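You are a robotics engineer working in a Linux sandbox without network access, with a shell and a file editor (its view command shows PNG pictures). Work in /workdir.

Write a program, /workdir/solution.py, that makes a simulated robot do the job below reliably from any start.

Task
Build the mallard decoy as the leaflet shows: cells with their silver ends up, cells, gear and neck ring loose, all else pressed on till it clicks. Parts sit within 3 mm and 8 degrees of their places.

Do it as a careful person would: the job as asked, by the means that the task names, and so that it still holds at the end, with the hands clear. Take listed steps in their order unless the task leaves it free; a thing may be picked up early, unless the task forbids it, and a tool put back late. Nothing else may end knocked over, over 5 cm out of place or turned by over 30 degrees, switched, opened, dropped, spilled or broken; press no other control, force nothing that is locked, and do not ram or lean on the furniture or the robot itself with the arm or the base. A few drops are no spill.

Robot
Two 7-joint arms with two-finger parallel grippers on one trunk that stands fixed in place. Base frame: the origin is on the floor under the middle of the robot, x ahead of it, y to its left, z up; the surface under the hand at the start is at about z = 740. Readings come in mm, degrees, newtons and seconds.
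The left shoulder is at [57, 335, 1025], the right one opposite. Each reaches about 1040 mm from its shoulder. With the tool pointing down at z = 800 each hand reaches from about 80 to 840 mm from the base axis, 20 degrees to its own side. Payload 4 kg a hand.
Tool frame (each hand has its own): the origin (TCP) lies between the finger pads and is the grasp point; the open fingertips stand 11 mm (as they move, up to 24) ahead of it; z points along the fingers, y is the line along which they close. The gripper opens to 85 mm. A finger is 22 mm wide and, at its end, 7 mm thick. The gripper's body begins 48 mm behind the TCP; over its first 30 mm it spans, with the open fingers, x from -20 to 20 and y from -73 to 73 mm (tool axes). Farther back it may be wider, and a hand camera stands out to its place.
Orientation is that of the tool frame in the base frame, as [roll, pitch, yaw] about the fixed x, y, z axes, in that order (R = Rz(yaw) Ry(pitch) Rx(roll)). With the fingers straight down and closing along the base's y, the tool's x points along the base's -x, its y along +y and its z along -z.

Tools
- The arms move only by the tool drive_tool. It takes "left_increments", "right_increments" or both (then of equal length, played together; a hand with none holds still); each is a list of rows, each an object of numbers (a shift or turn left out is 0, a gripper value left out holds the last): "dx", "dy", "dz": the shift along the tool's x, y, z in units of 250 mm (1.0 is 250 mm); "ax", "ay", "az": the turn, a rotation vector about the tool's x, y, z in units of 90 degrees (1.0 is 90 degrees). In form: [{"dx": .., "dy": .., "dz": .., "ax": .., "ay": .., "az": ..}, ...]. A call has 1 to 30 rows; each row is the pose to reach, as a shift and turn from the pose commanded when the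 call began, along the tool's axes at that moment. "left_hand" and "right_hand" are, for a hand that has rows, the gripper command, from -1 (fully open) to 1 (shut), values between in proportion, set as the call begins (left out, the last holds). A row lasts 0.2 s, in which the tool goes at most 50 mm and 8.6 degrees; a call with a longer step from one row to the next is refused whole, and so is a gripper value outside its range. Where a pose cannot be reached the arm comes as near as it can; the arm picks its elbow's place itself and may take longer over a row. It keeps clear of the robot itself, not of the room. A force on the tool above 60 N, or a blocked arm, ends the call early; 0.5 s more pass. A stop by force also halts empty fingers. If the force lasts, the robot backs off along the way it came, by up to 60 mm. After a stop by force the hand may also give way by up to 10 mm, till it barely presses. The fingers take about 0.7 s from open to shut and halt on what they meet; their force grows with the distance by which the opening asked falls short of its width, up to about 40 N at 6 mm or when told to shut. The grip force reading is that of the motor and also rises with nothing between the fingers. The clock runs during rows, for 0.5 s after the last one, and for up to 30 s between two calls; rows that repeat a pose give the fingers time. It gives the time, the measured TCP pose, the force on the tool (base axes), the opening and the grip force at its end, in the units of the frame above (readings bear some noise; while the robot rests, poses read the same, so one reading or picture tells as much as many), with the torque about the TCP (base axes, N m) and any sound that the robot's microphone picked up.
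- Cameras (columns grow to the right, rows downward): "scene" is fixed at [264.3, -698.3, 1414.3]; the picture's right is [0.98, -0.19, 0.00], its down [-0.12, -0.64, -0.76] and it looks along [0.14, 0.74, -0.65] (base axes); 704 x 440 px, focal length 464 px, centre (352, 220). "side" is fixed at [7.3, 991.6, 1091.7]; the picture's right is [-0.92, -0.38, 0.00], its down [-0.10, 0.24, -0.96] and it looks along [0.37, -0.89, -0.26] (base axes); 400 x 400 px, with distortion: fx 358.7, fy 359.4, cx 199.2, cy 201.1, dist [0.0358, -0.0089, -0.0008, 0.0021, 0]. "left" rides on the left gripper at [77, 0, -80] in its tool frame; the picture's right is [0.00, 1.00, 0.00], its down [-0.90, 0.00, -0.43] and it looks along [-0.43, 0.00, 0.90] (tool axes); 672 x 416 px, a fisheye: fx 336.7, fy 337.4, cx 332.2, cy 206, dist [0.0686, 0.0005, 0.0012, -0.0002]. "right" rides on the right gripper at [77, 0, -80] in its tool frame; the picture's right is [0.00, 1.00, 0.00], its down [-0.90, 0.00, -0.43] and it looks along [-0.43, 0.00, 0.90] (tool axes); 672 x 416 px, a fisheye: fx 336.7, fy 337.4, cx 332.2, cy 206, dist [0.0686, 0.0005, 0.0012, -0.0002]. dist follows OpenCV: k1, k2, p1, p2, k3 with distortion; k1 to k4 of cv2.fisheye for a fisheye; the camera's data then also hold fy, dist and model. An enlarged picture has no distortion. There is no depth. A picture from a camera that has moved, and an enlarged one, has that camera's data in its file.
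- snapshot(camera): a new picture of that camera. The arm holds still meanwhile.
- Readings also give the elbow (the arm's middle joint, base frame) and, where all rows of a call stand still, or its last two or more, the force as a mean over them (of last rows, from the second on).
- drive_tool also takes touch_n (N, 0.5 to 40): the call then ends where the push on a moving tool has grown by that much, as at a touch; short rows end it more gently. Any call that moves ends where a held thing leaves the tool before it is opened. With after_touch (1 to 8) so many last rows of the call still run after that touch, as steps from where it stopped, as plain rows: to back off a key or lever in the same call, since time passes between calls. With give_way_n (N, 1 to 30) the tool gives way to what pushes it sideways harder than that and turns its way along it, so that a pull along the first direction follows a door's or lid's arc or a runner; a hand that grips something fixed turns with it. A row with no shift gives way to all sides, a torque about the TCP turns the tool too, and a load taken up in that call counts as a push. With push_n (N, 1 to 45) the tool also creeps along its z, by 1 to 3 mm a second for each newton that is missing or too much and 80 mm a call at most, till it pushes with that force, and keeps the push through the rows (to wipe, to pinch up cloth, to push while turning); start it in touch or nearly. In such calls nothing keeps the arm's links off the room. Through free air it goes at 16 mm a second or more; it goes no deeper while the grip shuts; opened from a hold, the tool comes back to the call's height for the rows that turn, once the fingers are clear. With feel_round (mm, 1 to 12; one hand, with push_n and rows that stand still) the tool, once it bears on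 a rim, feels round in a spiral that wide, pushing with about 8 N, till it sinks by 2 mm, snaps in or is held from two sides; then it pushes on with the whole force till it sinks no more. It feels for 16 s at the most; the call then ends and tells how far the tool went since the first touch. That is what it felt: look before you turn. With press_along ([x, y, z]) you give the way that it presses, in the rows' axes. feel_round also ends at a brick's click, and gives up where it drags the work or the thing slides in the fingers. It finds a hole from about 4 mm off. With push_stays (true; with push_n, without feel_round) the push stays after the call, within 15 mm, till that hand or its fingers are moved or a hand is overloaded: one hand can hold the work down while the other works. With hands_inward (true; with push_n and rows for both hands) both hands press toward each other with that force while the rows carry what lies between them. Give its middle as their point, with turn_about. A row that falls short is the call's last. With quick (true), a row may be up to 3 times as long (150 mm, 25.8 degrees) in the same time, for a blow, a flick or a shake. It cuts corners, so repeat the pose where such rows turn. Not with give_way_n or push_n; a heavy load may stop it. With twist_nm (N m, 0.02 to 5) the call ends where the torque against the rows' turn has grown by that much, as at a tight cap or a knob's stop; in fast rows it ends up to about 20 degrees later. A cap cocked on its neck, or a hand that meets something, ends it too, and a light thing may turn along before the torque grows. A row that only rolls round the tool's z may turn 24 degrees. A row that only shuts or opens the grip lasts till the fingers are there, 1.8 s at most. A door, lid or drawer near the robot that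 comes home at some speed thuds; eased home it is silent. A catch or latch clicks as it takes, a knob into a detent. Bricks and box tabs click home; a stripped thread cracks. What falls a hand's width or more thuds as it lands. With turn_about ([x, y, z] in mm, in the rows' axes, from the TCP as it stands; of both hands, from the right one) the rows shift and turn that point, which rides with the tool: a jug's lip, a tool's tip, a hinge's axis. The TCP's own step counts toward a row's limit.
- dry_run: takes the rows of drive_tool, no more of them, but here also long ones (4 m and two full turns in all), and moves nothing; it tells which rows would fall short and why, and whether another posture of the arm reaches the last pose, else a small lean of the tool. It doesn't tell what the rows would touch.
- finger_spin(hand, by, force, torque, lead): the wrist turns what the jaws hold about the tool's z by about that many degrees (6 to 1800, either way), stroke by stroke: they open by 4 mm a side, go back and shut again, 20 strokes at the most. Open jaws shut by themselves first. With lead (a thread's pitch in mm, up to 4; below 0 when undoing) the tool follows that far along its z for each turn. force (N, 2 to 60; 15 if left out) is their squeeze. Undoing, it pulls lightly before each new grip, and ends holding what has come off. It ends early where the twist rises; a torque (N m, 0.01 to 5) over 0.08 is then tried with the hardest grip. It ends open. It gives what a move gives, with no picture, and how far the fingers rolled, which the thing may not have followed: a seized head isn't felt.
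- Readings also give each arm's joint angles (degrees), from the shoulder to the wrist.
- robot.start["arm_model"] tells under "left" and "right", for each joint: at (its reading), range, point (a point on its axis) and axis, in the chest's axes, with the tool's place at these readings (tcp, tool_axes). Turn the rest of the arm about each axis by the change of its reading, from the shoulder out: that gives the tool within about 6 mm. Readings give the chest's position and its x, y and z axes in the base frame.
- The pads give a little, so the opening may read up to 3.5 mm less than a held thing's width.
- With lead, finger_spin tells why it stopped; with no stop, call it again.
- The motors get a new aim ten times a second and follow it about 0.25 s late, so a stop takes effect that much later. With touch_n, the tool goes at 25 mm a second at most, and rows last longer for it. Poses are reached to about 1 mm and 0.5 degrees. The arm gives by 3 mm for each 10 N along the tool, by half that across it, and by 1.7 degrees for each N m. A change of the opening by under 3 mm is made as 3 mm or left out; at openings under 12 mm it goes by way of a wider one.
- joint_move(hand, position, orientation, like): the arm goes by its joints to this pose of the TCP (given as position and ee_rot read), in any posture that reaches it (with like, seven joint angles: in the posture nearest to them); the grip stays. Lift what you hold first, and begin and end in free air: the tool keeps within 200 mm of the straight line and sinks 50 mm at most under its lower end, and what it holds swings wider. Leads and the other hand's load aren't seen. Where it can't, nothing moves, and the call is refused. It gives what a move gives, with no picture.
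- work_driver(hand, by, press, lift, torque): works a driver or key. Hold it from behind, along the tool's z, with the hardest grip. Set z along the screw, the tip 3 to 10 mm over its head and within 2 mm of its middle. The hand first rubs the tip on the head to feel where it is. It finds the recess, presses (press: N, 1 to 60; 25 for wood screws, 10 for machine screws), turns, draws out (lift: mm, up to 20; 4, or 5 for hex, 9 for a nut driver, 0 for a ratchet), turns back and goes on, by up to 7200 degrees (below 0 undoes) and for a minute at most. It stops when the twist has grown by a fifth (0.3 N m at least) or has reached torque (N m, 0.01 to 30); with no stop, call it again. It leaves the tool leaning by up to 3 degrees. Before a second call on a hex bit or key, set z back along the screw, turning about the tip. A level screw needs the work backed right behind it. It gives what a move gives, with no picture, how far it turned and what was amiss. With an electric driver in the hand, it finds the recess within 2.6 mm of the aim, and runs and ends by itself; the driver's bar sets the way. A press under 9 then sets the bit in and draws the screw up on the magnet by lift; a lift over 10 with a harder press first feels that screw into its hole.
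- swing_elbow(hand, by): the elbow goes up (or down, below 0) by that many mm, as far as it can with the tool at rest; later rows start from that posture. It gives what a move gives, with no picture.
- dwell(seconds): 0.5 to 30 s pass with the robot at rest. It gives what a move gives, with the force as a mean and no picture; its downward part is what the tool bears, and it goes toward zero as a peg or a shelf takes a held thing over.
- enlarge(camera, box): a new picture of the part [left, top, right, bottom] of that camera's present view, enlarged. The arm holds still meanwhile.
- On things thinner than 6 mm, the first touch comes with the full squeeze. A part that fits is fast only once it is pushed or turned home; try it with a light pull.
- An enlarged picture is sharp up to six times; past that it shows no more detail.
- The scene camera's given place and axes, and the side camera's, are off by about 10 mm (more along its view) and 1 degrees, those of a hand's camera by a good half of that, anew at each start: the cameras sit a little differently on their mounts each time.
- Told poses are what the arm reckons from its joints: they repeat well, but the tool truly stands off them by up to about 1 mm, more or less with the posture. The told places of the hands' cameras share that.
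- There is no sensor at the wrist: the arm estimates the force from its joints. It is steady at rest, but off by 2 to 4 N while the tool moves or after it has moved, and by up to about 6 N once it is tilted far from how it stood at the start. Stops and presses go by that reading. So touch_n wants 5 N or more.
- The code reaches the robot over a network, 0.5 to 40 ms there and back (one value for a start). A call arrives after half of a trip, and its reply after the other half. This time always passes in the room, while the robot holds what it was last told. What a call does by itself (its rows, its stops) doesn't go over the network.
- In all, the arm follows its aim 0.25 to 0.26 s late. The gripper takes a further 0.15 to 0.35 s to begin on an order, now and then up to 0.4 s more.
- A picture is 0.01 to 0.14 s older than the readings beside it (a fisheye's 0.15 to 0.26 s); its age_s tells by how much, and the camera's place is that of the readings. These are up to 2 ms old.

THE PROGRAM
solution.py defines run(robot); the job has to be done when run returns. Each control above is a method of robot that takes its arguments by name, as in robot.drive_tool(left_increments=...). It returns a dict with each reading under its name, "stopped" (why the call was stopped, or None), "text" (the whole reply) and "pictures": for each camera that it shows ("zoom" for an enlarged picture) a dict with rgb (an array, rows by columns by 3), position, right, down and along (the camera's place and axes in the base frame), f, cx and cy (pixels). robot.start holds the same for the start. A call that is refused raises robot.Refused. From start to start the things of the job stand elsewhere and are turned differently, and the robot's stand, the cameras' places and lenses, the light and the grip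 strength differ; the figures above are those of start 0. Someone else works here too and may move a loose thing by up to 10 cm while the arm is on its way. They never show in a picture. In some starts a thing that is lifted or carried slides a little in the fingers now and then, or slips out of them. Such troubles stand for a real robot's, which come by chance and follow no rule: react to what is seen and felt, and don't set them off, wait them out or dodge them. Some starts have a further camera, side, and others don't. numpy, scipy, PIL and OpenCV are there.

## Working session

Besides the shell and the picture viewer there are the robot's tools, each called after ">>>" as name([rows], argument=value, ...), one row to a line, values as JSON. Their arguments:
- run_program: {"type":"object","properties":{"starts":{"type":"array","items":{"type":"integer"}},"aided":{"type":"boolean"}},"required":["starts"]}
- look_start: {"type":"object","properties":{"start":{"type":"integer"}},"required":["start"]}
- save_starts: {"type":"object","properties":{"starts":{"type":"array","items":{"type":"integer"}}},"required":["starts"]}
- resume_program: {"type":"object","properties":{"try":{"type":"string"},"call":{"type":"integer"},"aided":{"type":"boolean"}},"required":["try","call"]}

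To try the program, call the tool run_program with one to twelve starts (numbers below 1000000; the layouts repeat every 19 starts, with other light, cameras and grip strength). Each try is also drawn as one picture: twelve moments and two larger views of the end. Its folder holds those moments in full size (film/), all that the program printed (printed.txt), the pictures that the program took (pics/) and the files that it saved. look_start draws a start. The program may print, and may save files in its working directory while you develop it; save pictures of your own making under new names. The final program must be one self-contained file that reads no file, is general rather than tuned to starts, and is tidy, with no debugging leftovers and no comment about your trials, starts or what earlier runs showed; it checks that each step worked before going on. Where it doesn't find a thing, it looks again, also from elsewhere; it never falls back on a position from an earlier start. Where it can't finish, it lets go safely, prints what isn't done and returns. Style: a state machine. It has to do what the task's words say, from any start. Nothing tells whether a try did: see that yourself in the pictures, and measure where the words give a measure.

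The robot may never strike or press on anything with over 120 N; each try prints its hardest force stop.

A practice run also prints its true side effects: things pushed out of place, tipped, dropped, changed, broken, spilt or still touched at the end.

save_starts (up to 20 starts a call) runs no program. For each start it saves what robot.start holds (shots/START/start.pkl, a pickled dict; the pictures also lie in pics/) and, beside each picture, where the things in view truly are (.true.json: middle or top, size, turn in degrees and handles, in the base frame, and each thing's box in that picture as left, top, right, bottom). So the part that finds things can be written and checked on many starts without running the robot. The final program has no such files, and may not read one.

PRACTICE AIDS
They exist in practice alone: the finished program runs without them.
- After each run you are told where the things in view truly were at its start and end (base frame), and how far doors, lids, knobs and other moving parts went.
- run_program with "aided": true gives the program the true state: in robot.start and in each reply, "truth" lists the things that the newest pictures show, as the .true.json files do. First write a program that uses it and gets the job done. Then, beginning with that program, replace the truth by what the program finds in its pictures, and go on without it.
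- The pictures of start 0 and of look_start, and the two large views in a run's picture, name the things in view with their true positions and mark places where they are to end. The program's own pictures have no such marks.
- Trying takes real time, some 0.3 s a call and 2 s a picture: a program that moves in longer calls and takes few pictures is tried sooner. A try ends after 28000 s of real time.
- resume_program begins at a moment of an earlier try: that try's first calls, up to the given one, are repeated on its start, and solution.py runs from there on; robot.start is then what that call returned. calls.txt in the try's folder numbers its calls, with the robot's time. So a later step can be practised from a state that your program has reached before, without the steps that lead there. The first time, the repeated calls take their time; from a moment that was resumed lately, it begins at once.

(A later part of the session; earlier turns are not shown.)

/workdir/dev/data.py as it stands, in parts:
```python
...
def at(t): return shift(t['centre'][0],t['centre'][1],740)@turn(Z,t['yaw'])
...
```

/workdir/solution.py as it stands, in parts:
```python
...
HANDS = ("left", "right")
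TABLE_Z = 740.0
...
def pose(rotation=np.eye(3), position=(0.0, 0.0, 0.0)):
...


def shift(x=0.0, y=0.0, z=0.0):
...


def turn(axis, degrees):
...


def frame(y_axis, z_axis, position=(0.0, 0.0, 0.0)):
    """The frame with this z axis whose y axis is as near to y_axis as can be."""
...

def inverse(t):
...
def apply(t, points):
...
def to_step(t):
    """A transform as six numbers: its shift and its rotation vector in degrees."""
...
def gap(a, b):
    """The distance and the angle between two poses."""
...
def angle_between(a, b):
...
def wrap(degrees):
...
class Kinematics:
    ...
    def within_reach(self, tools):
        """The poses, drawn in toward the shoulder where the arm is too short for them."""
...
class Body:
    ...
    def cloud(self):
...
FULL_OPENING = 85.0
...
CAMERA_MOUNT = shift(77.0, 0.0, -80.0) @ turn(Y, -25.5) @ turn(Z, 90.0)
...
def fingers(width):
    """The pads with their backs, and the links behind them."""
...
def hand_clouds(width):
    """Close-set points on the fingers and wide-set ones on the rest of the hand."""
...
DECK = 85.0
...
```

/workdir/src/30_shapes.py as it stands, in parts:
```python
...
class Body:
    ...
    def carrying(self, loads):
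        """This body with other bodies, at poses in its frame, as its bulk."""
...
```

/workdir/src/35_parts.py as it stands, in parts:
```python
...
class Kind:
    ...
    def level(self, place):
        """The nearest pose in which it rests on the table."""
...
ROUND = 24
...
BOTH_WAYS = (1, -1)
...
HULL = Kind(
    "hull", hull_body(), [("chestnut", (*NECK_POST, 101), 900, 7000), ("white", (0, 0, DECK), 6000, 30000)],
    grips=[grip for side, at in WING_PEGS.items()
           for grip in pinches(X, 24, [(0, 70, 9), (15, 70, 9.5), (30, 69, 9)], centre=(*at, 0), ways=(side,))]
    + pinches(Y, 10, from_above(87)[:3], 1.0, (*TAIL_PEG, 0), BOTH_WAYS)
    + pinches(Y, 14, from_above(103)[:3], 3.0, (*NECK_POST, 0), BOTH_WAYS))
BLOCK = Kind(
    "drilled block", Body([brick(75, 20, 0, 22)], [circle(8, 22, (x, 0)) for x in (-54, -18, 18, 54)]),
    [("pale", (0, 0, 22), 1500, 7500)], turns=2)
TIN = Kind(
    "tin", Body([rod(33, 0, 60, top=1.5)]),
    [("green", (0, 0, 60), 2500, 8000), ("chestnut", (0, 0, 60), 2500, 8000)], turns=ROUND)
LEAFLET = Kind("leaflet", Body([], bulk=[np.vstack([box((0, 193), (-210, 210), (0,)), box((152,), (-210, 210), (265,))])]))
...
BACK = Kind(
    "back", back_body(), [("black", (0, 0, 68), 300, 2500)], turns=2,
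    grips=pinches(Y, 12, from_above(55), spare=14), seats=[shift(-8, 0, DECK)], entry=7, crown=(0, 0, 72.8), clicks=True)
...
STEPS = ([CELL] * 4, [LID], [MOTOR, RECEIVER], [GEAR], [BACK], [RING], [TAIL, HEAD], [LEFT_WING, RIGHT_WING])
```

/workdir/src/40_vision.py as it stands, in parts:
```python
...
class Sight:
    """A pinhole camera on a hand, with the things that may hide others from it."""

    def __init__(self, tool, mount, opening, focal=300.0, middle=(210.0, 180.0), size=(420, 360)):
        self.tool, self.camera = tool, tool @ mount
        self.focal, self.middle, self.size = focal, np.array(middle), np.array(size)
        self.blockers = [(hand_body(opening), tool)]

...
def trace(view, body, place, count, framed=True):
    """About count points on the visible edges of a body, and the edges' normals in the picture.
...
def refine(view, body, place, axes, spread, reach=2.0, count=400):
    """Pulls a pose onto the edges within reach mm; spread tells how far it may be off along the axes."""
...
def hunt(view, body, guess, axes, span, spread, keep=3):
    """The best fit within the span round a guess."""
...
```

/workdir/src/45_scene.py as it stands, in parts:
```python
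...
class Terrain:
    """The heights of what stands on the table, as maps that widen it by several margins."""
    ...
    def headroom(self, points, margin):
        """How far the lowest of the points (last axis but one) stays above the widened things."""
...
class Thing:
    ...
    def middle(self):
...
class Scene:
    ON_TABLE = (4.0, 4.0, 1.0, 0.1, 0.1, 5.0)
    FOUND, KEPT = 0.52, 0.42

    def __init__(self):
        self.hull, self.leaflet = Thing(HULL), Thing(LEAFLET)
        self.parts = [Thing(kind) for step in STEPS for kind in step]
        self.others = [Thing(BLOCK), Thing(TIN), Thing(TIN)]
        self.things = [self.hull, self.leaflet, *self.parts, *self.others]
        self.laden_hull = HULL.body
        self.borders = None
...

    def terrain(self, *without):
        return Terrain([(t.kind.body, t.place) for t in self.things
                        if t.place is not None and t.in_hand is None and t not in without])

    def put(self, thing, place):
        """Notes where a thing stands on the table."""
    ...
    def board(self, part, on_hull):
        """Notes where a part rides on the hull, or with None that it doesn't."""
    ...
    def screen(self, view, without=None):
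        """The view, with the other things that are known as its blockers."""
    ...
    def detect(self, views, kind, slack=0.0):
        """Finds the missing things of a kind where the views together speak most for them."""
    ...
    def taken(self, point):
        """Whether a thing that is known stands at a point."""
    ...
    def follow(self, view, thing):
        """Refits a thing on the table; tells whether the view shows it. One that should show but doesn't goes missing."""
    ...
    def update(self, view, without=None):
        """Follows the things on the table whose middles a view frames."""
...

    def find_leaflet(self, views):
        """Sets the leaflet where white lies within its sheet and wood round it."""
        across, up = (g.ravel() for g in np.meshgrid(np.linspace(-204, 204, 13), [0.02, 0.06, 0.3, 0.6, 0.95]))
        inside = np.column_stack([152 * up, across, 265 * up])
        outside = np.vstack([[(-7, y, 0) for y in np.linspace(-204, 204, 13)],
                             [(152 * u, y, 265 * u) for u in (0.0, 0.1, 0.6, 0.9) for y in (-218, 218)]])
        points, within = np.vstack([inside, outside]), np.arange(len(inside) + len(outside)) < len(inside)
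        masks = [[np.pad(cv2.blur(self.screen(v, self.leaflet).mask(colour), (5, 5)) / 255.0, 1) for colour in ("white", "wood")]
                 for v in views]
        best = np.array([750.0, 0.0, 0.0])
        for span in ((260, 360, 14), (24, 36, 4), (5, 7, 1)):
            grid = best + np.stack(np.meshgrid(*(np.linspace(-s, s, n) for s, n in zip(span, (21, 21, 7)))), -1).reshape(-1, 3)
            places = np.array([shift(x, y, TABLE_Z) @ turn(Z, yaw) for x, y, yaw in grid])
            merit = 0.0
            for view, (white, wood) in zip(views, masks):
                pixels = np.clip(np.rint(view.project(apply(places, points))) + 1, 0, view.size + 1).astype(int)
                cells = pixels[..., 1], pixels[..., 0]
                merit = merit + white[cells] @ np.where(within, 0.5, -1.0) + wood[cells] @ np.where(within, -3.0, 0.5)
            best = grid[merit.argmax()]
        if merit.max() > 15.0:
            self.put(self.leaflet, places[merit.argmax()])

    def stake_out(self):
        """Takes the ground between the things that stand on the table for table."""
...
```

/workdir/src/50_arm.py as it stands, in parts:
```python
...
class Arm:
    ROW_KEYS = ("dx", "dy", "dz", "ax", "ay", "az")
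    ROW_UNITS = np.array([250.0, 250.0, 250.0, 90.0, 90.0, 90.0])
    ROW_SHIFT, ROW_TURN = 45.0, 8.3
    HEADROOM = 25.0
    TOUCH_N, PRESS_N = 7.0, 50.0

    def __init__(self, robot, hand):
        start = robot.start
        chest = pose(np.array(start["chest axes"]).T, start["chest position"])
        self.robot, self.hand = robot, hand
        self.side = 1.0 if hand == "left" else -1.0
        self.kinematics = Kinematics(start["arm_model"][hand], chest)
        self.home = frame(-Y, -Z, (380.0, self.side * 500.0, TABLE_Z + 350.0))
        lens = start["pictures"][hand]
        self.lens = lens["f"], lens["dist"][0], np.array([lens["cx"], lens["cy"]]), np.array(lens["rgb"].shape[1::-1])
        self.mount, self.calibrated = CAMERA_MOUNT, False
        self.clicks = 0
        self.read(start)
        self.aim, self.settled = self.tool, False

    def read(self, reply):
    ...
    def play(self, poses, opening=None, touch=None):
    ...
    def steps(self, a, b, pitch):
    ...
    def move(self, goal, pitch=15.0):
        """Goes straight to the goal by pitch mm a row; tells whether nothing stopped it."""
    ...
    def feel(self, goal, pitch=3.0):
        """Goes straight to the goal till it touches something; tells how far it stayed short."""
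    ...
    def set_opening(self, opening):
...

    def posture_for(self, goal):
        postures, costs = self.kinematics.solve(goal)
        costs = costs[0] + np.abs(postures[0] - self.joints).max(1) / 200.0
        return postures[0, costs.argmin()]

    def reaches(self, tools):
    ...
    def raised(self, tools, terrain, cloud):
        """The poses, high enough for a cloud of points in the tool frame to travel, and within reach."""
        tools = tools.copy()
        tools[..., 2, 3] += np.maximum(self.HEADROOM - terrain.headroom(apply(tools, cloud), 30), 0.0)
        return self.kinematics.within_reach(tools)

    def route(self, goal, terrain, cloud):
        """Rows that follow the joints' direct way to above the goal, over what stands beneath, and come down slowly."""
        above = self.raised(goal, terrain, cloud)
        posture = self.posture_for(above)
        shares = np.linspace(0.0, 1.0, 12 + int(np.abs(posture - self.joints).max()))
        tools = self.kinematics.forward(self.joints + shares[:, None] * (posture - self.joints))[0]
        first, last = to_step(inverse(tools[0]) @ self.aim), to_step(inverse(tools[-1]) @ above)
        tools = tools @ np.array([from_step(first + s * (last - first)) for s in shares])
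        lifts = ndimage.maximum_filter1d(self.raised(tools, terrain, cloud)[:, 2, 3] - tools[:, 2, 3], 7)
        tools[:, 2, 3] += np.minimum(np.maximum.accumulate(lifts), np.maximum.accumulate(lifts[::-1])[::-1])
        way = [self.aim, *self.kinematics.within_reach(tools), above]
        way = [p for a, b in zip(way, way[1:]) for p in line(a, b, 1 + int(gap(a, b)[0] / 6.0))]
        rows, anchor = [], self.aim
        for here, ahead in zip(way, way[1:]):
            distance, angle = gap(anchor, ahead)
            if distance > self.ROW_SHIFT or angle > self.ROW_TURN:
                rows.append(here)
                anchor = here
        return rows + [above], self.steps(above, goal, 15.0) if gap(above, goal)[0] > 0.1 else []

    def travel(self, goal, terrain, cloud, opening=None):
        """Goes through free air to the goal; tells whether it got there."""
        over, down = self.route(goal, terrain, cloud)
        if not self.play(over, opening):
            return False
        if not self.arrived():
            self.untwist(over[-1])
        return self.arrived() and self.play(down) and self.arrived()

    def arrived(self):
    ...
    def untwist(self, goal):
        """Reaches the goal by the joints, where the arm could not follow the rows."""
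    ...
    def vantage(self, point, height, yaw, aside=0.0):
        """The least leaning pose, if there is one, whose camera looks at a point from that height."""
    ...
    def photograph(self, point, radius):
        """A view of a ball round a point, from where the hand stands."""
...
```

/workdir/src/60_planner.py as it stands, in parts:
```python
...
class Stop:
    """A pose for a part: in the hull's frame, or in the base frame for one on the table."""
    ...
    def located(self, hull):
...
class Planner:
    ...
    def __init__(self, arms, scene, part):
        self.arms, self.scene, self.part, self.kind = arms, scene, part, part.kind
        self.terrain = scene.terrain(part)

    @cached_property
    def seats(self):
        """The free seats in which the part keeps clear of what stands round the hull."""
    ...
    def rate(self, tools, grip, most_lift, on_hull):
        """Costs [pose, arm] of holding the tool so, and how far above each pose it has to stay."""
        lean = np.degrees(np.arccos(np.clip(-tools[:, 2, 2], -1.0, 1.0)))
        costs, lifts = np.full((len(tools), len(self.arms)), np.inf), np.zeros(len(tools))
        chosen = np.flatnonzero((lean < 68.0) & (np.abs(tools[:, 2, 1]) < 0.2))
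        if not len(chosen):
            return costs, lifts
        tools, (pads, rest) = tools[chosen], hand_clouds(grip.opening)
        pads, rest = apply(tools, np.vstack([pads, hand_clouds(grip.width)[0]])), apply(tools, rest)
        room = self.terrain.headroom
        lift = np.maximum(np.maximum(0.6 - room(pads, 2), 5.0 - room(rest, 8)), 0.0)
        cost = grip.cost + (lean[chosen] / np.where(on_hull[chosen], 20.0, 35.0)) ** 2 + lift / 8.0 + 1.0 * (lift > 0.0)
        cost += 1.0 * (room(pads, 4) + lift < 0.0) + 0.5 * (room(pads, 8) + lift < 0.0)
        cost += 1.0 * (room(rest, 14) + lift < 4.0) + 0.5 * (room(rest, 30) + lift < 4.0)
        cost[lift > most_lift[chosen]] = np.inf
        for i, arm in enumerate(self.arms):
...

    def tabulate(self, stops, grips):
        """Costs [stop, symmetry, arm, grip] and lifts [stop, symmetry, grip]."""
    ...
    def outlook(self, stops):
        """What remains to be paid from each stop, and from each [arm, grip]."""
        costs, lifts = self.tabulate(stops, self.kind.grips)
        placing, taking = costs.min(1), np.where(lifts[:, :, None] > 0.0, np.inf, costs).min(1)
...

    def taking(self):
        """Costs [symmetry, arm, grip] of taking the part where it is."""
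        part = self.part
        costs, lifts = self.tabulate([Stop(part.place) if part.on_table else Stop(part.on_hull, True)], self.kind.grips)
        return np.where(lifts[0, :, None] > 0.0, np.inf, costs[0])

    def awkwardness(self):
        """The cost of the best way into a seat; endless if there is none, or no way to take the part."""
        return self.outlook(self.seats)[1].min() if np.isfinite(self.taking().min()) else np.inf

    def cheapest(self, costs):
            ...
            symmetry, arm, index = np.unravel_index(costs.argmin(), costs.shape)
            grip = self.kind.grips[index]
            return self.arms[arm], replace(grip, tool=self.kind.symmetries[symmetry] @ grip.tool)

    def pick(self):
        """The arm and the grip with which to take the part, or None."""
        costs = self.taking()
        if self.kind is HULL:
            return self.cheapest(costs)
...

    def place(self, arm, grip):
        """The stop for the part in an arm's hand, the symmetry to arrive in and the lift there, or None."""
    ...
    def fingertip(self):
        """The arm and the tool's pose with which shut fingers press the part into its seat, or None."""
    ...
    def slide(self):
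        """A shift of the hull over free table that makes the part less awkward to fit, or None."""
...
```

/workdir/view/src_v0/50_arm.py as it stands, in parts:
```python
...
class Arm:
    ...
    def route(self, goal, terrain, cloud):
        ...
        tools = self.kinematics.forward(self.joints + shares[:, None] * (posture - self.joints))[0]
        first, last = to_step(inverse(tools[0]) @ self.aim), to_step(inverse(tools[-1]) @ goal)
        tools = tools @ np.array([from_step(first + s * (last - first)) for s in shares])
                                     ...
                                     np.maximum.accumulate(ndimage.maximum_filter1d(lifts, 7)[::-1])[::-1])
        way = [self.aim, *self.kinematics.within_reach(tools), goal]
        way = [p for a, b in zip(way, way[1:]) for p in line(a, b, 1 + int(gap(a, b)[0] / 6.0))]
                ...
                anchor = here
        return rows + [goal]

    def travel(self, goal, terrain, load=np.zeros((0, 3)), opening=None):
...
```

```bash
cd /workdir && python - <<'E'
p='/workdir/src/60_planner.py'; s=open(p).read()
s=s.replace('''        self.terrain = scene.terrain(part)
''','''        self.terrain, self.grips = scene.terrain(part), list(part.kind.grips)
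        if part is scene.hull:
            self.grips += [replace(grip, tool=rider.on_hull @ grip.tool, cost=1.0)
                           for rider in scene.riders if rider.kind is BACK and rider.seat is not None for grip in BACK.grips]
''')
s=s.replace("self.tabulate(stops, self.kind.grips)","self.tabulate(stops, self.grips)").replace("grip = self.kind.grips[index]","grip = self.grips[index]")
s=s.replace('''        pads, rest = apply(tools, np.vstack([pads, hand_clouds(grip.width)[0]])), apply(tools, rest)
''','''        pads, rest = apply(tools, pads + Z * (fingertip(grip.width) - fingertip(grip.opening))), apply(tools, rest)
''')
s=s.replace('''    def taking(self):
        """Costs [symmetry, arm, grip] of taking the part where it is."""
        part = self.part
        costs, lifts = self.tabulate([Stop(part.place) if part.on_table else Stop(part.on_hull, True)], self.kind.grips)
        return np.where(lifts[0, :, None] > 0.0, np.inf, costs[0])

    def awkwardness(self):
        """The cost of the best way into a seat; endless if there is none, or no way to take the part."""
        return self.outlook(self.seats)[1].min() if np.isfinite(self.taking().min()) else np.inf
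''','''    def taking(self, grips):
        """Costs [symmetry, arm, grip] of taking the part where it is."""
        costs, lifts = self.tabulate([Stop(self.part.place)], grips)
        return np.where(lifts[0, :, None] > 0.0, np.inf, costs[0])

    def allows(self, arm, grip):
        return np.isfinite(self.taking([grip])[0, self.arms.index(arm), 0])

    def awkwardness(self):
        """The cost of the best way into a seat; endless if there is none, or no way to take the part."""
        return self.outlook(self.seats)[1].min() if np.isfinite(self.taking(self.grips).min()) else np.inf
''')
s=s.replace("costs = self.taking()\n","costs = self.taking(self.grips)\n")
open(p,'w').write(s)

p='/workdir/src/50_arm.py'; s=open(p).read()
s=s.replace("    HEADROOM = 25.0\n","    HEADROOM, CRUISING_HEIGHT = 25.0, 80.0\n")
s=s.replace('''        tools = tools.copy()
        tools[..., 2, 3] += np.maximum(self.HEADROOM - terrain.headroom(apply(tools, cloud), 30), 0.0)
''','''        tools, points = tools.copy(), apply(tools, cloud)
        lack = np.maximum(self.HEADROOM - terrain.headroom(points, 30), TABLE_Z + self.CRUISING_HEIGHT - points[..., 2].min(-1))
        tools[..., 2, 3] += np.maximum(lack, 0.0)
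''')
s=s.replace('''    def route(self, goal, terrain, cloud):
        """Rows that follow the joints' direct way to above the goal, over what stands beneath, and come down slowly."""
        above = self.raised(goal, terrain, cloud)
        posture = self.posture_for(above)
''','''    def route(self, goal, terrain, cloud):
        """Rows that follow the joints' direct way to the goal, raised over what stands beneath."""
        posture = self.posture_for(goal)
''').replace("to_step(inverse(tools[-1]) @ above)","to_step(inverse(tools[-1]) @ goal)").replace("within_reach(tools), above]","within_reach(tools), goal]")
s=s.replace("        return rows + [above], self.steps(above, goal, 15.0) if gap(above, goal)[0] > 0.1 else []\n","        return rows + [goal]\n")
s=s.replace('''        """Goes through free air to the goal; tells whether it got there."""
        over, down = self.route(goal, terrain, cloud)
        if not self.play(over, opening):
            return False
        if not self.arrived():
            self.untwist(over[-1])
        return self.arrived() and self.play(down) and self.arrived()
''','''        """Goes through free air to above the goal and feels its way down; tells whether it got there."""
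        above = self.raised(goal, terrain, cloud)
        if not self.play(self.route(above, terrain, cloud), opening):
            return False
        if not self.arrived():
            self.untwist(above)
        return self.arrived() and (gap(above, goal)[0] < 1.0 or self.feel(goal, 5.0) < 1.0 and self.arrived())
''')
s=s.replace("        self.clicks = 0\n","        self.clicks, self.load = 0, None\n")
s=s.replace('''    def posture_for(self, goal):''','''    def cloud(self, opening=0):
        """Points all over the hand and what it holds, in the tool frame."""
        load = [apply(self.load.in_hand, self.load.kind.body.cloud)] if self.load else []
        return np.vstack([*hand_clouds(round(max(self.width, opening))), *load])

    def posture_for(self, goal):''')
s=s.replace("    def travel(self, goal, terrain, cloud, opening=None):","    def travel(self, goal, terrain, opening=None):")
s=s.replace("        above = self.raised(goal, terrain, cloud)\n        if not self.play","        cloud = self.cloud(opening or 0)\n        above = self.raised(goal, terrain, cloud)\n        if not self.play")
s=s.replace("        self.clicks, self.load = 0, None\n","        self.clicks, self.load = 0, None\n")
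open(p,'w').write(s)

p='/workdir/src/40_vision.py'; s=open(p).read()
s=s.replace("middle=(210.0, 180.0), size=(420, 360)","middle=(360.0, 180.0), size=(720, 360)")
open(p,'w').write(s)

p='/workdir/src/45_scene.py'; s=open(p).read()
s=s.replace('''    def terrain(self, *without):
        return Terrain([(t.kind.body, t.place) for t in self.things
                        if t.place is not None and t.in_hand is None and t not in without])
''','''    def terrain(self, *without):
        """What stands on the table; until it is staked out, the tallest thing may stand anywhere."""
        return Terrain([(t.kind.body, t.place) for t in self.things if t.place is not None and t.in_hand is None and t not in without],
                       LEAFLET.body.points[:, 2].max() if self.borders is None else 0.0)
''')
s=s.replace('''    def find_leaflet(self, views):''','''    def follow_hull(self, view, point):
        """Refits the hull with the picture's own measure round a point on it; tells whether it is still there."""
        fit = refine(self.screen(view, self.hull), self.laden_hull, self.hull.place, shift(*point), self.CLOSE_UP, 2.5, 1500)
        if fit.support > self.KEPT:
            self.put(self.hull, fit.place)
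        return fit.support > self.KEPT or fit.length < 60.0

    def follow_load(self, view, part):
        """Refits a part in the hand, where it may have slid; tells whether the view shows it."""
        body, guess = part.kind.body, view.tool @ part.in_hand
        self.screen(view, part)
        fit = refine(view, body, guess, view.tool, self.IN_HAND, 1.5, 700)
        slid = hunt(view, body, guess, view.tool, (8, 0, 12, 0, 30, 0), 2.0 * np.array(self.IN_HAND), keep=2)
        fit = slid if slid.support > fit.support + 0.1 and slid.evidence > fit.evidence else fit
        if fit.support > self.KEPT:
            part.in_hand = inverse(view.tool) @ fit.place
        return fit.support > self.KEPT

    def follow_rider(self, view, part):
        """Refits a part in or over its seat; tells whether the view shows it there."""
        self.screen(view, part)
        half = part.kind.entry / 2
        guess = self.hull.place @ part.on_hull
        guess[2, 3] += part.kind.seats[0][2, 3] + half - part.on_hull[2, 3]
        fit = hunt(view, part.kind.body, guess, guess, (0, 0, half + 3.0, 0, 0, 8.0 * (part.kind.turns < ROUND)), self.IN_SEAT)
        fit = refine(view, part.kind.body, fit.place, fit.place, self.IN_SEAT, 1.0, 700)
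        if fit.support > self.KEPT:
            self.board(part, inverse(self.hull.place) @ fit.place)
        return fit.support > self.KEPT

    def find_leaflet(self, views):''')
s=s.replace('''    ON_TABLE = (4.0, 4.0, 1.0, 0.1, 0.1, 5.0)
''','''    # How far a pose may be off along and about each axis before a picture is taken.
    ON_TABLE = (4.0, 4.0, 1.0, 0.1, 0.1, 5.0)
    CLOSE_UP = (1.5, 1.5, 0.6, 0.15, 0.15, 0.7)
    IN_HAND = (1.2, 0.4, 0.6, 1.0, 2.0, 1.0)
    IN_SEAT = (0.6, 0.6, 3.0, 2.0, 2.0, 3.0)
''')
open(p,'w').write(s)
E
cat > src/70_job.py <<'E'
# ----------------------------------------------------------------------------
# The job, as a state machine: each state is a method that returns the next one
# ----------------------------------------------------------------------------


class Job:
    MOST_ATTEMPTS = 14
    # Turn, and shifts along the tool's x and y, of the poses from which a thing may be looked at.
    LOOKOUTS = ((0, 25, 0), (0, 65, 0), (0, -10, 0), (0, 25, 130), (0, 25, -130), (60, 25, 0), (-60, 25, 0))

    def __init__(self, robot):
        self.arms = [Arm(robot, hand) for hand in HANDS]
        self.arm, self.scene = self.arms[0], Scene()
        self.views = []
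        self.part = self.grip = self.stop = self.goal = self.lift = self.slide = None

    def run(self):
        state = self.survey
        while state is not None:
            state = state()

    # -- moves and looks that several states share ---------------------------

    def take(self, arm):
        """Makes an arm the working one, with the other out of its way."""
        for other in self.arms:
            if other is not arm and gap(other.aim, other.home)[0] > 1.0:
                other.travel(other.home, self.scene.terrain())
        self.arm = arm

    def go(self, goal, opening=None):
        return self.arm.travel(goal, self.scene.terrain(), opening)

    def standoff(self, tool, opening):
        """The tool, drawn back along its z until the fingers are clear of everything."""
        tools = np.array([tool @ shift(z=-back) for back in range(10, 100, 4)])
        room = self.scene.terrain().headroom(apply(tools, hand_clouds(opening)[0]), 14)
        return tools[np.argmax(room >= min(8.0, room.max()))]

    def let_go(self):
        self.arm.set_opening(self.grip.opening)
        self.arm.move(self.standoff(self.arm.aim, self.grip.opening), 8.0)

    def inspect(self, thing, point, tool, opening=None):
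        """Looks at a thing round a point from where, near the tool's pose, most of it shows; gives the view."""
        arm, scene = self.arm, self.scene
        upright = turn(np.cross(tool[:3, 2], -Z), max(angle_between(tool[:3, 2], -Z) - 30.0, 0.0)) @ pose(tool[:3, :3])
        tools = np.array([shift(*point) @ upright @ turn(Z, yaw) @ shift(-x, -y, -130.0) for yaw, x, y in self.LOOKOUTS] + [tool])
        tools = arm.raised(tools, scene.terrain(), arm.cloud(opening or 0))
        shares = [trace(scene.screen(Sight(t, arm.mount, round(opening or arm.width)), thing), scene.body(thing.kind),
                        thing.place, 200)[2] for t in tools]
        self.go(tools[np.argmax(np.minimum(shares, 0.7) - 0.02 * np.arange(len(tools)) + arm.reaches(tools))], opening)
        view = arm.photograph(point, min(thing.kind.body.radius + 80.0, 150.0))
        scene.update(view)
        return view

    def holding(self):
        return abs(self.arm.width + 1.0 - self.grip.width) < 4.0

    def placing(self, height):
        """The tool's pose that holds the part so high above its stop."""
        return shift(z=height) @ self.stop.located(self.scene.hull) @ self.goal @ inverse(self.part.in_hand)

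    def height(self):
        """How far the held part is above its stop."""
        return self.arm.tool[2, 3] - self.placing(0.0)[2, 3]

    # -- getting to know the table --------------------------------------------

    def survey(self):
        for arm in self.arms:
            self.take(arm)
            for x in (400.0, 660.0):
                below = np.array([x, arm.side * 300.0, TABLE_Z])
                self.go(frame(-X, -Z, below + 540.0 * Z) @ inverse(CAMERA_MOUNT), FULL_OPENING)
                self.views.append((arm, arm.photograph(below, 400.0)))
        self.scene.detect([view for _, view in self.views], HULL, slack=8.0)
        return self.calibrate

    def calibrate(self):
        """Finds out how each camera sits on its hand, from three views of the hull."""
        hull, waiting = self.scene.hull, [arm for arm in self.arms if not arm.calibrated]
        if not waiting:
            return self.inventory
        hull.attempts += 1
        if hull.attempts > self.MOST_ATTEMPTS or not hull.seen and not self.search([hull]):
            return self.give_up
        arm, deck, views, fits = waiting[-1], shift(*apply(hull.place, (0.0, 0.0, DECK))), [], []
        self.take(arm)
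        for yaw, aside in ((-90.0, 0.0), (0.0, 130.0), (90.0, 0.0)):
            tool = arm.vantage(deck[:3, 3], 310.0, yaw * arm.side, -aside * arm.side)
            if tool is not None and self.go(tool):
                views.append(arm.photograph(deck[:3, 3], 190.0))
                fit = hunt(views[-1], HULL.body, hull.place, deck, (25, 25, 0, 0, 0, 3), (9, 9, 9, 1, 1, 2), keep=1)
                fits.append(refine(views[-1], HULL.body, fit.place, deck, (9, 9, 9, 1, 1, 2), 1.5, 900))
                if fits[-1].support < Scene.KEPT:
                    hull.seen = False
                    return self.calibrate
        if len(fits) > 1:
            mount, misfit = calibrate(views, fits, deck)
            if misfit < 3.0:
                arm.mount, arm.calibrated = mount, True
                self.views += [(arm, view) for view in views]
        return self.calibrate

    def inventory(self):
        scene, views = self.scene, [view for _, view in self.views]
        for arm, view in self.views:
            view.camera = view.tool @ arm.mount
        scene.follow(views[-1], scene.hull)
        scene.find_leaflet(views)
        for kind in sorted({t.kind for t in scene.parts + scene.others}, key=lambda k: -k.body.radius):
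            scene.detect(views, kind)
        self.views = []
        self.search([t for t in (scene.hull, *scene.parts) if not t.seen])
        scene.stake_out()
        return self.choose

    def search(self, things):
        """Looks for things where they were last, then all over the table; tells whether all were found."""
        last = [t.middle * [1, 1, 0] + TABLE_Z * Z for t in things if t.place is not None]
        table = [np.array([x, side * y, TABLE_Z]) for side in BOTH_WAYS for x, y in
                 ((330, 130), (330, 450), (600, 450), (600, 130), (820, 400))]
        for yaw in (0.0, 90.0, -90.0):
            for point in last + table:
                if all(t.seen for t in things):
                    return True
                arms = sorted(self.arms, key=lambda arm: (arm.load is not None, -arm.side * point[1]))
                tools = [(arm, tool) for arm in arms if (tool := arm.vantage(point, 420.0, yaw)) is not None]
                if tools:
                    self.take(tools[0][0])
                    self.go(tools[0][1])
                    view = self.arm.photograph(point, 300.0)
                    self.scene.update(view)
                    for kind in {t.kind for t in things}:
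                        self.scene.detect([view], kind)
        return all(t.seen for t in things)

    # -- one part after the other ---------------------------------------------

    def choose(self):
        """Decides what to do next about the first step that isn't done."""
        scene, hull = self.scene, self.scene.hull
        waiting = [part for part in scene.parts if part.seat is None]
        if not waiting:
            return self.finish
        step = next(step for step in STEPS if waiting[0].kind in step)
        due = [part for part in waiting if part.kind in step]
        if not self.search([t for t in (hull, *due) if not t.seen]):
            return self.give_up
        self.part = min(due, key=lambda part: (part.on_table, part is not self.part, np.linalg.norm(part.middle - hull.middle)))
        self.part.attempts += 1
        if self.part.attempts > self.MOST_ATTEMPTS:
            return self.give_up
        for arm in self.arms:
            if arm.load is not None:
                self.take(arm)
                return self.carry
        for part in due:
            planner = Planner(self.arms, scene, part)
            self.slide = planner.slide() if planner.awkwardness() > planner.AWKWARD else None
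            if self.slide is not None and self.plan_grasp(hull):
                return self.approach
        return self.approach if self.plan_grasp(self.part) else self.give_up

    def plan_grasp(self, thing):
        plan = Planner(self.arms, self.scene, thing).pick()
        if plan is not None:
            self.part, self.grip = thing, plan[1]
            self.take(plan[0])
        return plan is not None

    def approach(self):
        """Looks at the part and its neighbours from above the grip."""
        part, grip, planned = self.part, self.grip, self.part.place
        self.inspect(part, apply(planned, grip.tool[:3, 3]), planned @ grip.tool, grip.opening)
        if part.seen and max(gap(planned, part.place)) < 15.0 and Planner(self.arms, self.scene, part).allows(self.arm, grip):
            return self.grasp
        return self.choose

    def grasp(self):
        arm, scene, part, grip, planned = self.arm, self.scene, self.part, self.grip, self.part.place
        hover = self.standoff(planned @ grip.tool, grip.opening)
        if not self.go(hover):
            return self.choose
        if part.on_table:
            scene.follow(arm.photograph(apply(planned, grip.tool[:3, 3]), min(part.kind.body.radius + 25.0, 90.0)), part)
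        if not part.seen or max(gap(planned, part.place)) > 4.0:
            return self.choose
        tool = part.place @ grip.tool
        if arm.feel(tool, 5.0) > 1.5:
            arm.move(hover, 8.0)
            return self.choose
        arm.set_opening(0.0)
        if not self.holding():
            self.let_go()
            return self.choose
        if part is scene.hull:
            return self.drag
        error = to_step(inverse(tool) @ arm.tool)
        rise = 25.0 if part.on_table else part.kind.entry + 15.0
        if not part.on_table:
            scene.board(part, None)
        arm.load, part.in_hand = part, shift(-error[0], 0.0, -error[2]) @ inverse(grip.tool)
        arm.move(shift(z=rise) @ arm.aim, 8.0)
        return self.carry

    def drag(self):
        """Slides the hull over the table to where there is room to work."""
        arm, hull, start = self.arm, self.scene.hull, self.arm.tool
        arm.move(shift(*self.slide) @ arm.aim, 8.0)
        self.scene.put(hull, shift(*((arm.tool - start)[:3, 3] * [1, 1, 0])) @ hull.place)
        self.let_go()
        self.inspect(hull, hull.middle, arm.aim)
        return self.choose

    def carry(self):
        """Takes the part to above its next stop and looks at both."""
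        if not self.holding():
            return self.recover
        scene, part, planned = self.scene, self.part, self.scene.hull.place
        plan = Planner(self.arms, scene, part).place(self.arm, self.grip)
        if plan is None:
            return self.give_up
        self.stop, self.goal, self.lift = plan
        if not self.stop.on_hull:
            return self.set_down
        view = self.inspect(scene.hull, apply(self.stop.located(scene.hull), part.kind.entry * Z), self.placing(0.0))
        if not self.holding():
            return self.recover
        scene.follow_load(view, part)
        return self.insert if scene.hull.seen and max(gap(planned, scene.hull.place)) < 10.0 else self.choose

    def set_down(self):
        """Stands or lays the part on the table, to be taken anew."""
        arm, scene, part = self.arm, self.scene, self.part
        arrived = self.go(self.placing(self.lift + 25.0))
        if not self.holding():
            return self.recover
        if not arrived:
            return self.choose
        scene.follow_load(arm.photograph(apply(arm.tool @ part.in_hand, part.kind.body.centre), part.kind.body.radius + 30.0), part)
        arm.move(self.placing(self.lift + 12.0), 5.0)
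        arm.feel(self.placing(self.lift - 1.5 * (self.lift == 0.0)))
        if self.height() > self.lift + 5.0:
            arm.move(self.placing(self.lift + 40.0))
            return self.choose
        scene.put(part, self.stop.place)
        arm.load = part.in_hand = None
        self.let_go()
        return self.choose

    def insert(self):
        arm, scene, part, kind = self.arm, self.scene, self.part, self.part.kind
        arrived = self.go(self.placing(kind.entry + 8.0))
        if not self.holding():
            return self.recover
        mouth = apply(self.stop.located(scene.hull), kind.entry * Z)
        view = arm.photograph(mouth, kind.body.radius + 40.0)
        scene.follow_load(view, part)
        if not scene.follow_hull(view, mouth) or not arrived or max(gap(arm.aim, self.placing(kind.entry + 8.0))) > 6.0:
            return self.choose
        arm.move(self.placing(kind.entry + 4.0), 3.0)
        arm.feel(self.placing(self.lift - 1.0 * (self.lift == 0.0)))
        if self.height() > kind.entry - 2.0:
            arm.move(self.placing(kind.entry + 8.0), 5.0)
            return self.choose
        if self.lift == 0.0:
            self.clicked = arm.press(Arm.PRESS_N if kind.clicks else 10.0)
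        else:
            self.clicked = False
        return self.release

    def release(self):
        self.scene.board(self.part, self.stop.place @ self.goal)
        self.arm.load = self.part.in_hand = None
        self.let_go()
        return self.check

    def check(self):
        """Looks whether the part sits in its seat."""
        scene, part, kind = self.scene, self.part, self.part.kind
        view = self.inspect(part, part.middle, self.arm.aim)
        if not scene.follow_rider(view, part):
            scene.board(part, None)
            part.seen = False
            return self.choose
        distance, angle = gap(self.stop.place @ self.goal, part.on_hull)
        if self.clicked or not kind.clicks and distance < 2.5:
            part.seat = self.stop.place
            return self.choose
        return self.press if kind.crown else self.choose

    def press(self):
        """Presses the part home with shut fingers."""
        plan = Planner(self.arms, self.scene, self.part).fingertip()
        self.part.attempts += 1
        if plan is None or self.part.attempts > self.MOST_ATTEMPTS:
            return self.choose
        self.take(plan[0])
        arm, tool = plan
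        if self.go(shift(z=12.0) @ tool, 0.0):
            arm.feel(shift(z=-self.part.kind.entry) @ tool)
            self.clicked = arm.press(Arm.PRESS_N)
            arm.move(shift(z=20.0) @ tool)
        return self.check

    def recover(self):
        """The part is no longer in the hand."""
        arm, part = self.arm, self.part
        part.place, part.seen = part.kind.level(arm.tool @ part.in_hand), False
        arm.load = part.in_hand = None
        return self.choose

    def give_up(self):
        print("Not done:", ", ".join(part.kind.name for part in self.scene.parts if part.seat is None))
        return self.finish

    def finish(self):
        for arm in self.arms:
            arm.travel(arm.home, self.scene.terrain())


def run(robot):
    Job(robot).run()
E
cat > dev/wrap.py <<'E'


# ======================= development wrapper (not part of the final file) =======================
import pickle, time, os, io, traceback, json
np.set_printoptions(precision=2, suppress=True, linewidth=220)
_LOG = open('log.txt', 'a'); _T0 = time.time(); _CPU0 = time.process_time()
def log(*a): print(*a, file=_LOG, flush=True)
_G = globals()
_KINDS = {k.name: k for k in (HULL, BLOCK, TIN, LEAFLET, *[k for s in STEPS for k in s])}
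_IDS = {}
for _n, _k in _KINDS.items():
    _IDS[('kind', _n)] = _k; _IDS[('body', _n)] = _k.body
    for _i, _s in enumerate(_k.seats): _IDS[('seat', _n, _i)] = _s
for _n in ('Job', 'Arm', 'Scene', 'Thing', 'Stop', 'Grip', 'Kinematics', 'Fit'): _IDS[('class', _n)] = _G[_n]
_REV = {id(v): k for k, v in _IDS.items()}
class _P(pickle.Pickler):
    def persistent_id(self, o):
        if isinstance(o, _Spy): return ('robot',)
        if id(o) in _REV: return _REV[id(o)]
        if isinstance(o, (Body, View, Terrain)): return ('none',)
class _U(pickle.Unpickler):
    robot = None
    def persistent_load(self, k): return self.robot if k == ('robot',) else None if k == ('none',) else _IDS[k]
def _dump(o, f):
    with open(f, 'wb') as h: _P(h).dump(o)
def _load(f, robot=None):
    u = _U(open(f, 'rb')); u.robot = robot; return u.load()
def _relade(scene):
    scene.laden_hull = HULL.body.carrying([(t.kind.body, t.on_hull) for t in scene.riders])
class _Spy:
    def __init__(self, robot, calls=0):
        self._r, self.calls, self.start, self.Refused, self.clock, self.truth = robot, calls, robot.start, robot.Refused, robot.start['clock'], None
    def __getattr__(self, name):
        f = getattr(self._r, name)
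        def call(**k):
            try: r = f(**k)
            except self.Refused as e:
                log('   REFUSED', name, e); raise
            self.calls += 1; self.clock = r.get('clock', self.clock)
            if r.get('truth'): self.truth = r['truth']
            if name in ('drive_tool', 'joint_move'):
                h = k.get('hand') or ('left' if 'left_increments' in k else 'right')
                extra = [l for l in r['text'].split('\n') if not l.startswith(('left', 'right', 'clock', 'chest', 'stopped')) and l.strip()]
                log('   %d %s %s n%d' % (self.calls, name[0], h[0], len(k.get(h + '_increments', ()))), 'T' if 'touch_n' in k else '', np.array(r[h + '_position']), 'F', np.array(r[h + '_contact_force']),
                    'w', r[h + '_gripper_width'], (r['stopped'] or '')[:90], [e[:160] for e in extra] or '')
            return r
        return call
_refine = refine
_last = {}
def _spyfit(name):
    f = getattr(Scene, name)
    def g(self, view, thing, *a):
        t = self.hull if name == 'follow_hull' else thing
        before = t.in_hand if name == 'follow_load' else t.place
        fits = []
        def r(*a, **k):
            fits.append(_refine(*a, **k)); return fits[-1]
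        old = _G['refine']; _G['refine'] = r
        try: out = f(self, view, thing, *a)
        finally: _G['refine'] = old
        after = t.in_hand if name == 'follow_load' else t.place
        d = np.r_[after[:3, 3] - before[:3, 3], to_step(after @ inverse(before))[3:]]
        if name == 'follow_rider': d = to_step(inverse(_last['job'].stop.place @ _last['job'].goal) @ t.on_hull)
        log('    ', name, t.kind.name, out, d, ' '.join('%.2f/%.2f/%.0f' % (x.support, x.share, x.length) for x in fits[:4]))
        return out
    setattr(Scene, name, g)
for _n in ('follow', 'follow_hull', 'follow_load', 'follow_rider'): _spyfit(_n)
_photo = Arm.photograph
def _photograph(self, point, radius):
    v = _photo(self, point, radius); job = _last['job']; os.makedirs('looks', exist_ok=True)
    _dump(dict(scene=job.scene, tool=v.tool, mount=self.mount, hand=self.hand, opening=round(self.width), f=v.focal, cx=v.middle[0] + .5, cy=v.middle[1] + .5,
               state=_last['state'], part=job.part, point=point, stop=job.stop, goal=job.goal, truth=self.robot.truth), 'looks/%04d.pkl' % self.robot.calls)
    log('   %d look r%.0f' % (self.robot.calls, radius), point)
    return v
Arm.photograph = _photograph
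_feel = Arm.feel
def _feel2(self, goal, *a, **k):
    out = _feel(self, goal, *a, **k); job = _last['job']
    if self.load is not None and job.stop is not None and _last['state'] not in ('carry', 'choose', 'grasp'):
        log('     felt: height %.1f' % job.height(), 'off', (self.tool - job.placing(0))[:2, 3])
    return out
Arm.feel = _feel2
_press = Arm.press
def _press2(self, *a, **k):
    out = _press(self, *a, **k); job = _last['job']
    log('     pressed', out, 'height %.1f' % job.height() if self.load is not None else '')
    return out
Arm.press = _press2
def run(robot):
    spy = _Spy(robot); job = Job(spy); name = 'survey'
    if robot.start['clock'] > 1 and RESUME:
        cands = [f for f in sorted(os.listdir(RESUME[0] + '/states')) if int(f[:4]) == RESUME[1]]
        job, name = _load(RESUME[0] + '/states/' + cands[0], spy); spy.calls = RESUME[1]; _relade(job.scene); log('resumed', cands[0])
    _last['job'] = job; os.makedirs('states', exist_ok=True); state = getattr(job, name); n = 0; t = time.process_time()
    try:
        while state is not None:
            name = _last['state'] = state.__name__; n += 1
            if HOOK: state = HOOK(job, state) or state; name = _last['state'] = state.__name__
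            _dump((job, name), 'states/%04d_%03d_%s.pkl' % (spy.calls, n, name))
            log('%s %s call %d clock %.0f real %.0f cpu %.0f' % (name.upper(), job.part.kind.name if job.part else '', spy.calls, spy.clock, time.time() - _T0, time.process_time() - _CPU0),
                '%s w%d lean %.0f' % (job.arm.hand, job.grip.width, angle_between((job.part.place @ job.grip.tool)[:3, 2], -Z)) if name == 'approach' else
                'lift %.1f' % job.lift if name in ('insert', 'set_down') else '')
            state = state()
    except Exception:
        log(traceback.format_exc()); print(traceback.format_exc()[-700:])
    print('done', sum(p.seat is not None for p in job.scene.parts), 'attempts', [p.attempts for p in job.scene.parts], 'clock %.0f real %.0f cpu %.0f' % (spy.clock, time.time() - _T0, time.process_time() - _CPU0))
RESUME = None
HOOK = None
E
cat > dev/build.sh <<'E'
#!/bin/bash
# build.sh [extra.py]  -> solution.py with the dev wrapper; build.sh final -> without
cd /workdir
if [ "$1" = final ]; then cat src/*.py > solution.py; else cat src/*.py dev/wrap.py $1 > solution.py; fi
python -c "import ast;ast.parse(open('/workdir/solution.py').read())" && wc -l solution.py
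E
chmod +x dev/build.sh
cat > dev/x1.py <<'E'
def HOOK(job, state):
    if job.part is not None and job.part.attempts > 4 and job.arm.load is None and state.__name__ == 'choose': return job.give_up
E
dev/build.sh dev/x1.py
python -c "
import sys; sys.path.insert(0,'/workdir'); import os; os.chdir('/tmp'); import solution"
```

```text
1826 solution.py
```

>>> run_program(starts=[5], aided=true)

```text
start 5: the program ran to its end; ended at 458 s after 361 calls; force stops 0; side effects: none; picture: runs/011_start5/film.png
truly, at the start (base frame, mm): decoy hull middle [590.0, 77.0, 802.0], turned 136.0 degrees; orange cell middle [438.0, 293.0, 765.0], turned -115.0 degrees; orange cell middle [480.0, 322.0, 765.0], turned -94.0 degrees; orange cell middle [338.0, 433.0, 765.0], turned 81.0 degrees; orange cell middle [422.0, 408.0, 765.0], turned 139.0 degrees; red drive gear middle [394.0, 127.0, 744.0], turned -107.0 degrees; white neck ring middle [465.0, -243.0, 744.0], turned 165.0 degrees; yellow cell lid middle [586.0, 509.0, 746.0], turned 4.0 degrees; wing motor middle [327.0, 346.0, 753.0], turned 81.0 degrees; blue receiver middle [748.0, 311.0, 748.0], turned -108.0 degrees; decoy back middle [605.0, 340.0, 776.0], turned -90.0 degrees; green drake head middle [620.0, -149.0, 757.0], turned 25.0 degrees; decoy tail middle [505.0, -413.0, 755.0], turned -14.0 degrees; left decoy wing middle [667.0, -302.0, 750.0], turned -89.0 degrees; right decoy wing middle [443.0, -158.0, 750.0], turned -82.0 degrees; drilled block middle [385.0, 290.0, 751.0], turned -90.0 degrees
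truly, at the end (base frame, mm): decoy hull middle [591.0, 77.0, 802.0], turned 136.0 degrees; orange cell middle [636.0, 55.0, 826.0], turned 96.0 degrees; orange cell middle [614.0, 32.0, 826.0], turned 153.0 degrees; orange cell middle [618.0, 73.0, 826.0], turned 125.0 degrees; orange cell middle [595.0, 50.0, 826.0], turned 118.0 degrees; red drive gear middle [394.0, 127.0, 744.0], turned -107.0 degrees; white neck ring middle [465.0, -243.0, 744.0], turned 165.0 degrees; yellow cell lid middle [616.0, 53.0, 849.0], turned 136.0 degrees; wing motor middle [327.0, 346.0, 753.0], turned 81.0 degrees; blue receiver middle [748.0, 311.0, 748.0], turned -108.0 degrees; decoy back middle [605.0, 340.0, 776.0], turned -90.0 degrees; green drake head middle [620.0, -149.0, 757.0], turned 25.0 degrees; decoy tail middle [505.0, -413.0, 755.0], turned -14.0 degrees; left decoy wing middle [667.0, -302.0, 750.0], turned -89.0 degrees; right decoy wing middle [443.0, -158.0, 750.0], turned -82.0 degrees; drilled block middle [385.0, 290.0, 751.0], turned -90.0 degrees
Not done: cell lid, motor, receiver, gear, back, neck ring, tail, head, left wing, right wing
done 4 attempts [1, 1, 1, 1, 9, 0, 0, 0, 0, 0, 0, 0, 0, 0] clock 458 real 567 cpu 47
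```

```bash
cd /workdir && sed -n '/^CHOOSE/,$p' runs/011_start5/log.txt | cut -c1-190 | head -75; grep -n "lid" runs/011_start5/log.txt | head -3
```

```text
CHOOSE  call 36 clock 64 real 88 cpu 31 
APPROACH cell call 36 clock 64 real 89 cpu 32 left w14 lean 0
   37 d l n15  [411.7 297.6 930.7] F [-0.3  0.   0.5] w 23.5  
   39 look r106 [436.49 294.69 799.95]
     follow cell True [ 1.78 -1.25 -0.64  0.   -0.01  0.16] 0.75/1.00/153
     follow cell True [ 1.63 -1.49 -0.53 -0.02  0.01 -0.15] 0.67/1.00/155
     follow cell True [ 0.06  0.45 -0.3  -0.01 -0.   -0.11] 0.84/1.00/182
     follow cell True [-0.1   0.65 -0.4  -0.   -0.    0.16] 0.85/1.00/191
     follow motor True [ 2.03 -1.56 -0.39 -0.    0.    0.43] 0.58/0.65/135 0.39/0.66/137
     follow drilled block True [ 0.07 -0.28 -1.36 -0.   -0.02  0.1 ] 0.74/1.00/595
GRASP cell call 39 clock 92 real 108 cpu 32 
   40 d l n3  [437.7 293.4 843.8] F [-0.9  0.1 -0.5] w 23.5  
   41 d l n5 T [437.9 293.4 821.2] F [-1.  -0.4 -0.2] w 23.5  
   43 look r51 [438.26 293.44 799.31]
     follow cell True [ 0.69  0.11  1.43 -0.    0.01 -0.29] 0.77/1.00/179
   44 d l n5 T [438.6 293.  800.9] F [-2.   0.  -0.1] w 23.5  
   45 d l n1  [438.7 293.  800.9] F [-2.   0.   0.1] w 14.3  
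   46 d l n4  [438.3 293.2 825.8] F [-0.8  0.9 -1.5] w 14.3  
CARRY cell call 46 clock 100 real 116 cpu 33 
   47 d l n22  [626.1  52.6 954.3] F [ 0.1 -0.3 -2.1] w 14.1  
   49 look r150 [636.26  56.11 824.81]
     follow hull True [-0.14 -0.32  0.12  0.01 -0.   -0.04] 0.87/0.82/2269
     follow receiver True [ 0.87  0.05 -0.11 -0.    0.   -0.1 ] 0.95/0.74/104 0.90/0.75/110
     follow_load cell True [-0.13 -0.29  0.83  0.11 -1.02  0.04] 0.74/0.67/122 0.73/0.70/131 0.74/0.68/122
INSERT cell call 49 clock 106 real 124 cpu 33 lift 0.0
   50 d l n1  [636.9  56.9 936.8] F [-1.  -0.5 -1.2] w 14.1  
   51 d l n9 T [636.9  56.2 894. ] F [-0.5 -0.9 -0.5] w 14.1  
     felt: height 33.2 off [-0.25 -0.01]
   53 look r66 [636.1   55.74 824.93]
     follow_load cell True [ 0.3  -0.09  0.48  0.01  0.86 -0.  ] 0.74/0.68/123 0.73/0.69/130 0.64/0.67/128
     follow_hull hull True [-0.24 -0.33 -0.12  0.01 -0.02  0.02] 0.89/0.26/788
   54 d l n2  [636.2  55.8 889.9] F [-1.3 -0.5 -0.9] w 14.1  
   55 d l n11 T [635.9  55.4 863.8] F [-1.   0.   4.5] w 14.1  
     felt: height 2.6 off [-0.37 -0.39]
   56 d l n2  [635.8  55.3 863.8] F [-2.4  0.7  8.7] w 14.1  
   57 d l n2  [635.8  55.3 863.7] F [-2.7  0.8 10. ] w 14.1  
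   58 d l n2  [635.8  55.4 863.7] F [-3.1  1.1 11.3] w 14.1  
   59 d l n2  [635.7  55.6 864. ] F [ 0.1 -0.9 -0.2] w 14.1  
     pressed False height 2.8
RELEASE cell call 59 clock 118 real 139 cpu 34 
   60 d l n1  [635.7  55.6 864. ] F [ 0.  -0.8 -0.2] w 22.9  
   61 d l n3  [636.2  55.5 882.7] F [-0.7 -0.9 -1.7] w 22.9  
CHECK cell call 61 clock 121 real 142 cpu 34 
   62 d l n2  [660.3  62.5 954.2] F [-2.6 -0.1 -1.3] w 22.9  
   64 look r106 [635.84  55.42 824.82]
     follow hull True [-0.09  0.26 -0.23 -0.01  0.01  0.01] 0.88/0.63/1801
     follow_rider cell True [ 0.08  0.11  0.14 -0.09 -0.34  0.01] 0.84/0.82/127 0.84/0.81/128
CHOOSE cell call 64 clock 123 real 144 cpu 34 
APPROACH cell call 64 clock 123 real 145 cpu 35 left w14 lean 0
   65 d l n23  [455.3 319.  929.9] F [ 0.   0.1 -0.1] w 22.9  
   67 look r106 [480.42 322.02 799.34]
     follow cell True [-0.18  0.41 -0.11  0.02 -0.02  0.17] 0.72/1.00/154
     follow cell True [-0.28  0.28 -0.13  0.   -0.   -0.29] 0.82/1.00/178
     follow cell True [-0.11  0.15  0.1  -0.    0.    0.09] 0.81/1.00/193
     follow motor False [0. 0. 0. 0. 0. 0.] 0.45/0.32/67 0.42/0.45/94
     follow drilled block True [-0.56  0.23 -0.15  0.01  0.01  0.1 ] 0.73/0.82/481
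GRASP cell call 67 clock 130 real 152 cpu 35 
   68 d l n3  [480.  322.1 843.7] F [-0.7 -0.3 -0.9] w 22.9  
   69 d l n5 T [479.4 322.5 821.1] F [-0.7 -0.1  0.1] w 22.9  
   71 look r51 [480.22 322.4  799.23]
     follow cell True [ 0.34 -0.25  1.3   0.01  0.02  1.09] 0.76/1.00/178
   72 d l n5 T [480.2 322.  800.2] F [0.2 0.  0.4] w 22.9  
   73 d l n1  [480.2 322.  800.3] F [0.2 0.  0.5] w 14.3  
   74 d l n4  [480.  321.7 825.5] F [-0.6 -0.5 -1.4] w 14.3  
CARRY cell call 74 clock 138 real 160 cpu 35 
   75 d l n16  [619.5  56.7 954.5] F [-0.5  0.4 -1.5] w 14.3  
   77 look r150 [613.47  32.76 824.58]
     follow hull True [ 0.48  0.01  0.21 -0.   -0.   -0.03] 0.86/0.89/2312
     follow cell False [0. 0. 0. 0. 0. 0.] 0.00/0.00/0
     follow cell lid False [0. 0. 0. 0. 0. 0.] 0.00/0.00/0
     follow receiver False [0. 0. 0. 0. 0. 0.] 0.00/0.00/0 0.00/0.00/0
     follow back False [0. 0. 0. 0. 0. 0.] 0.00/0.00/0
     follow_load cell True [ 0.01 -0.01  0.1  -0.32 -0.01 -0.  ] 0.75/0.66/122 0.76/0.66/122 0.76/0.66/121
INSERT cell call 77 clock 143 real 167 cpu 36 lift 0.0
   78 d l n1  [613.2  33.3 935. ] F [-2.2 -0.6 -0.3] w 14.3  
102:     follow cell lid False [0. 0. 0. 0. 0. 0.] 0.00/0.00/0
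227:APPROACH cell lid call 144 clock 223 real 264 cpu 42 left w49 lean 0
230:     follow cell lid True [ 0.07  0.9  -1.62 -0.   -0.   -1.22] 0.94/1.00/204
```

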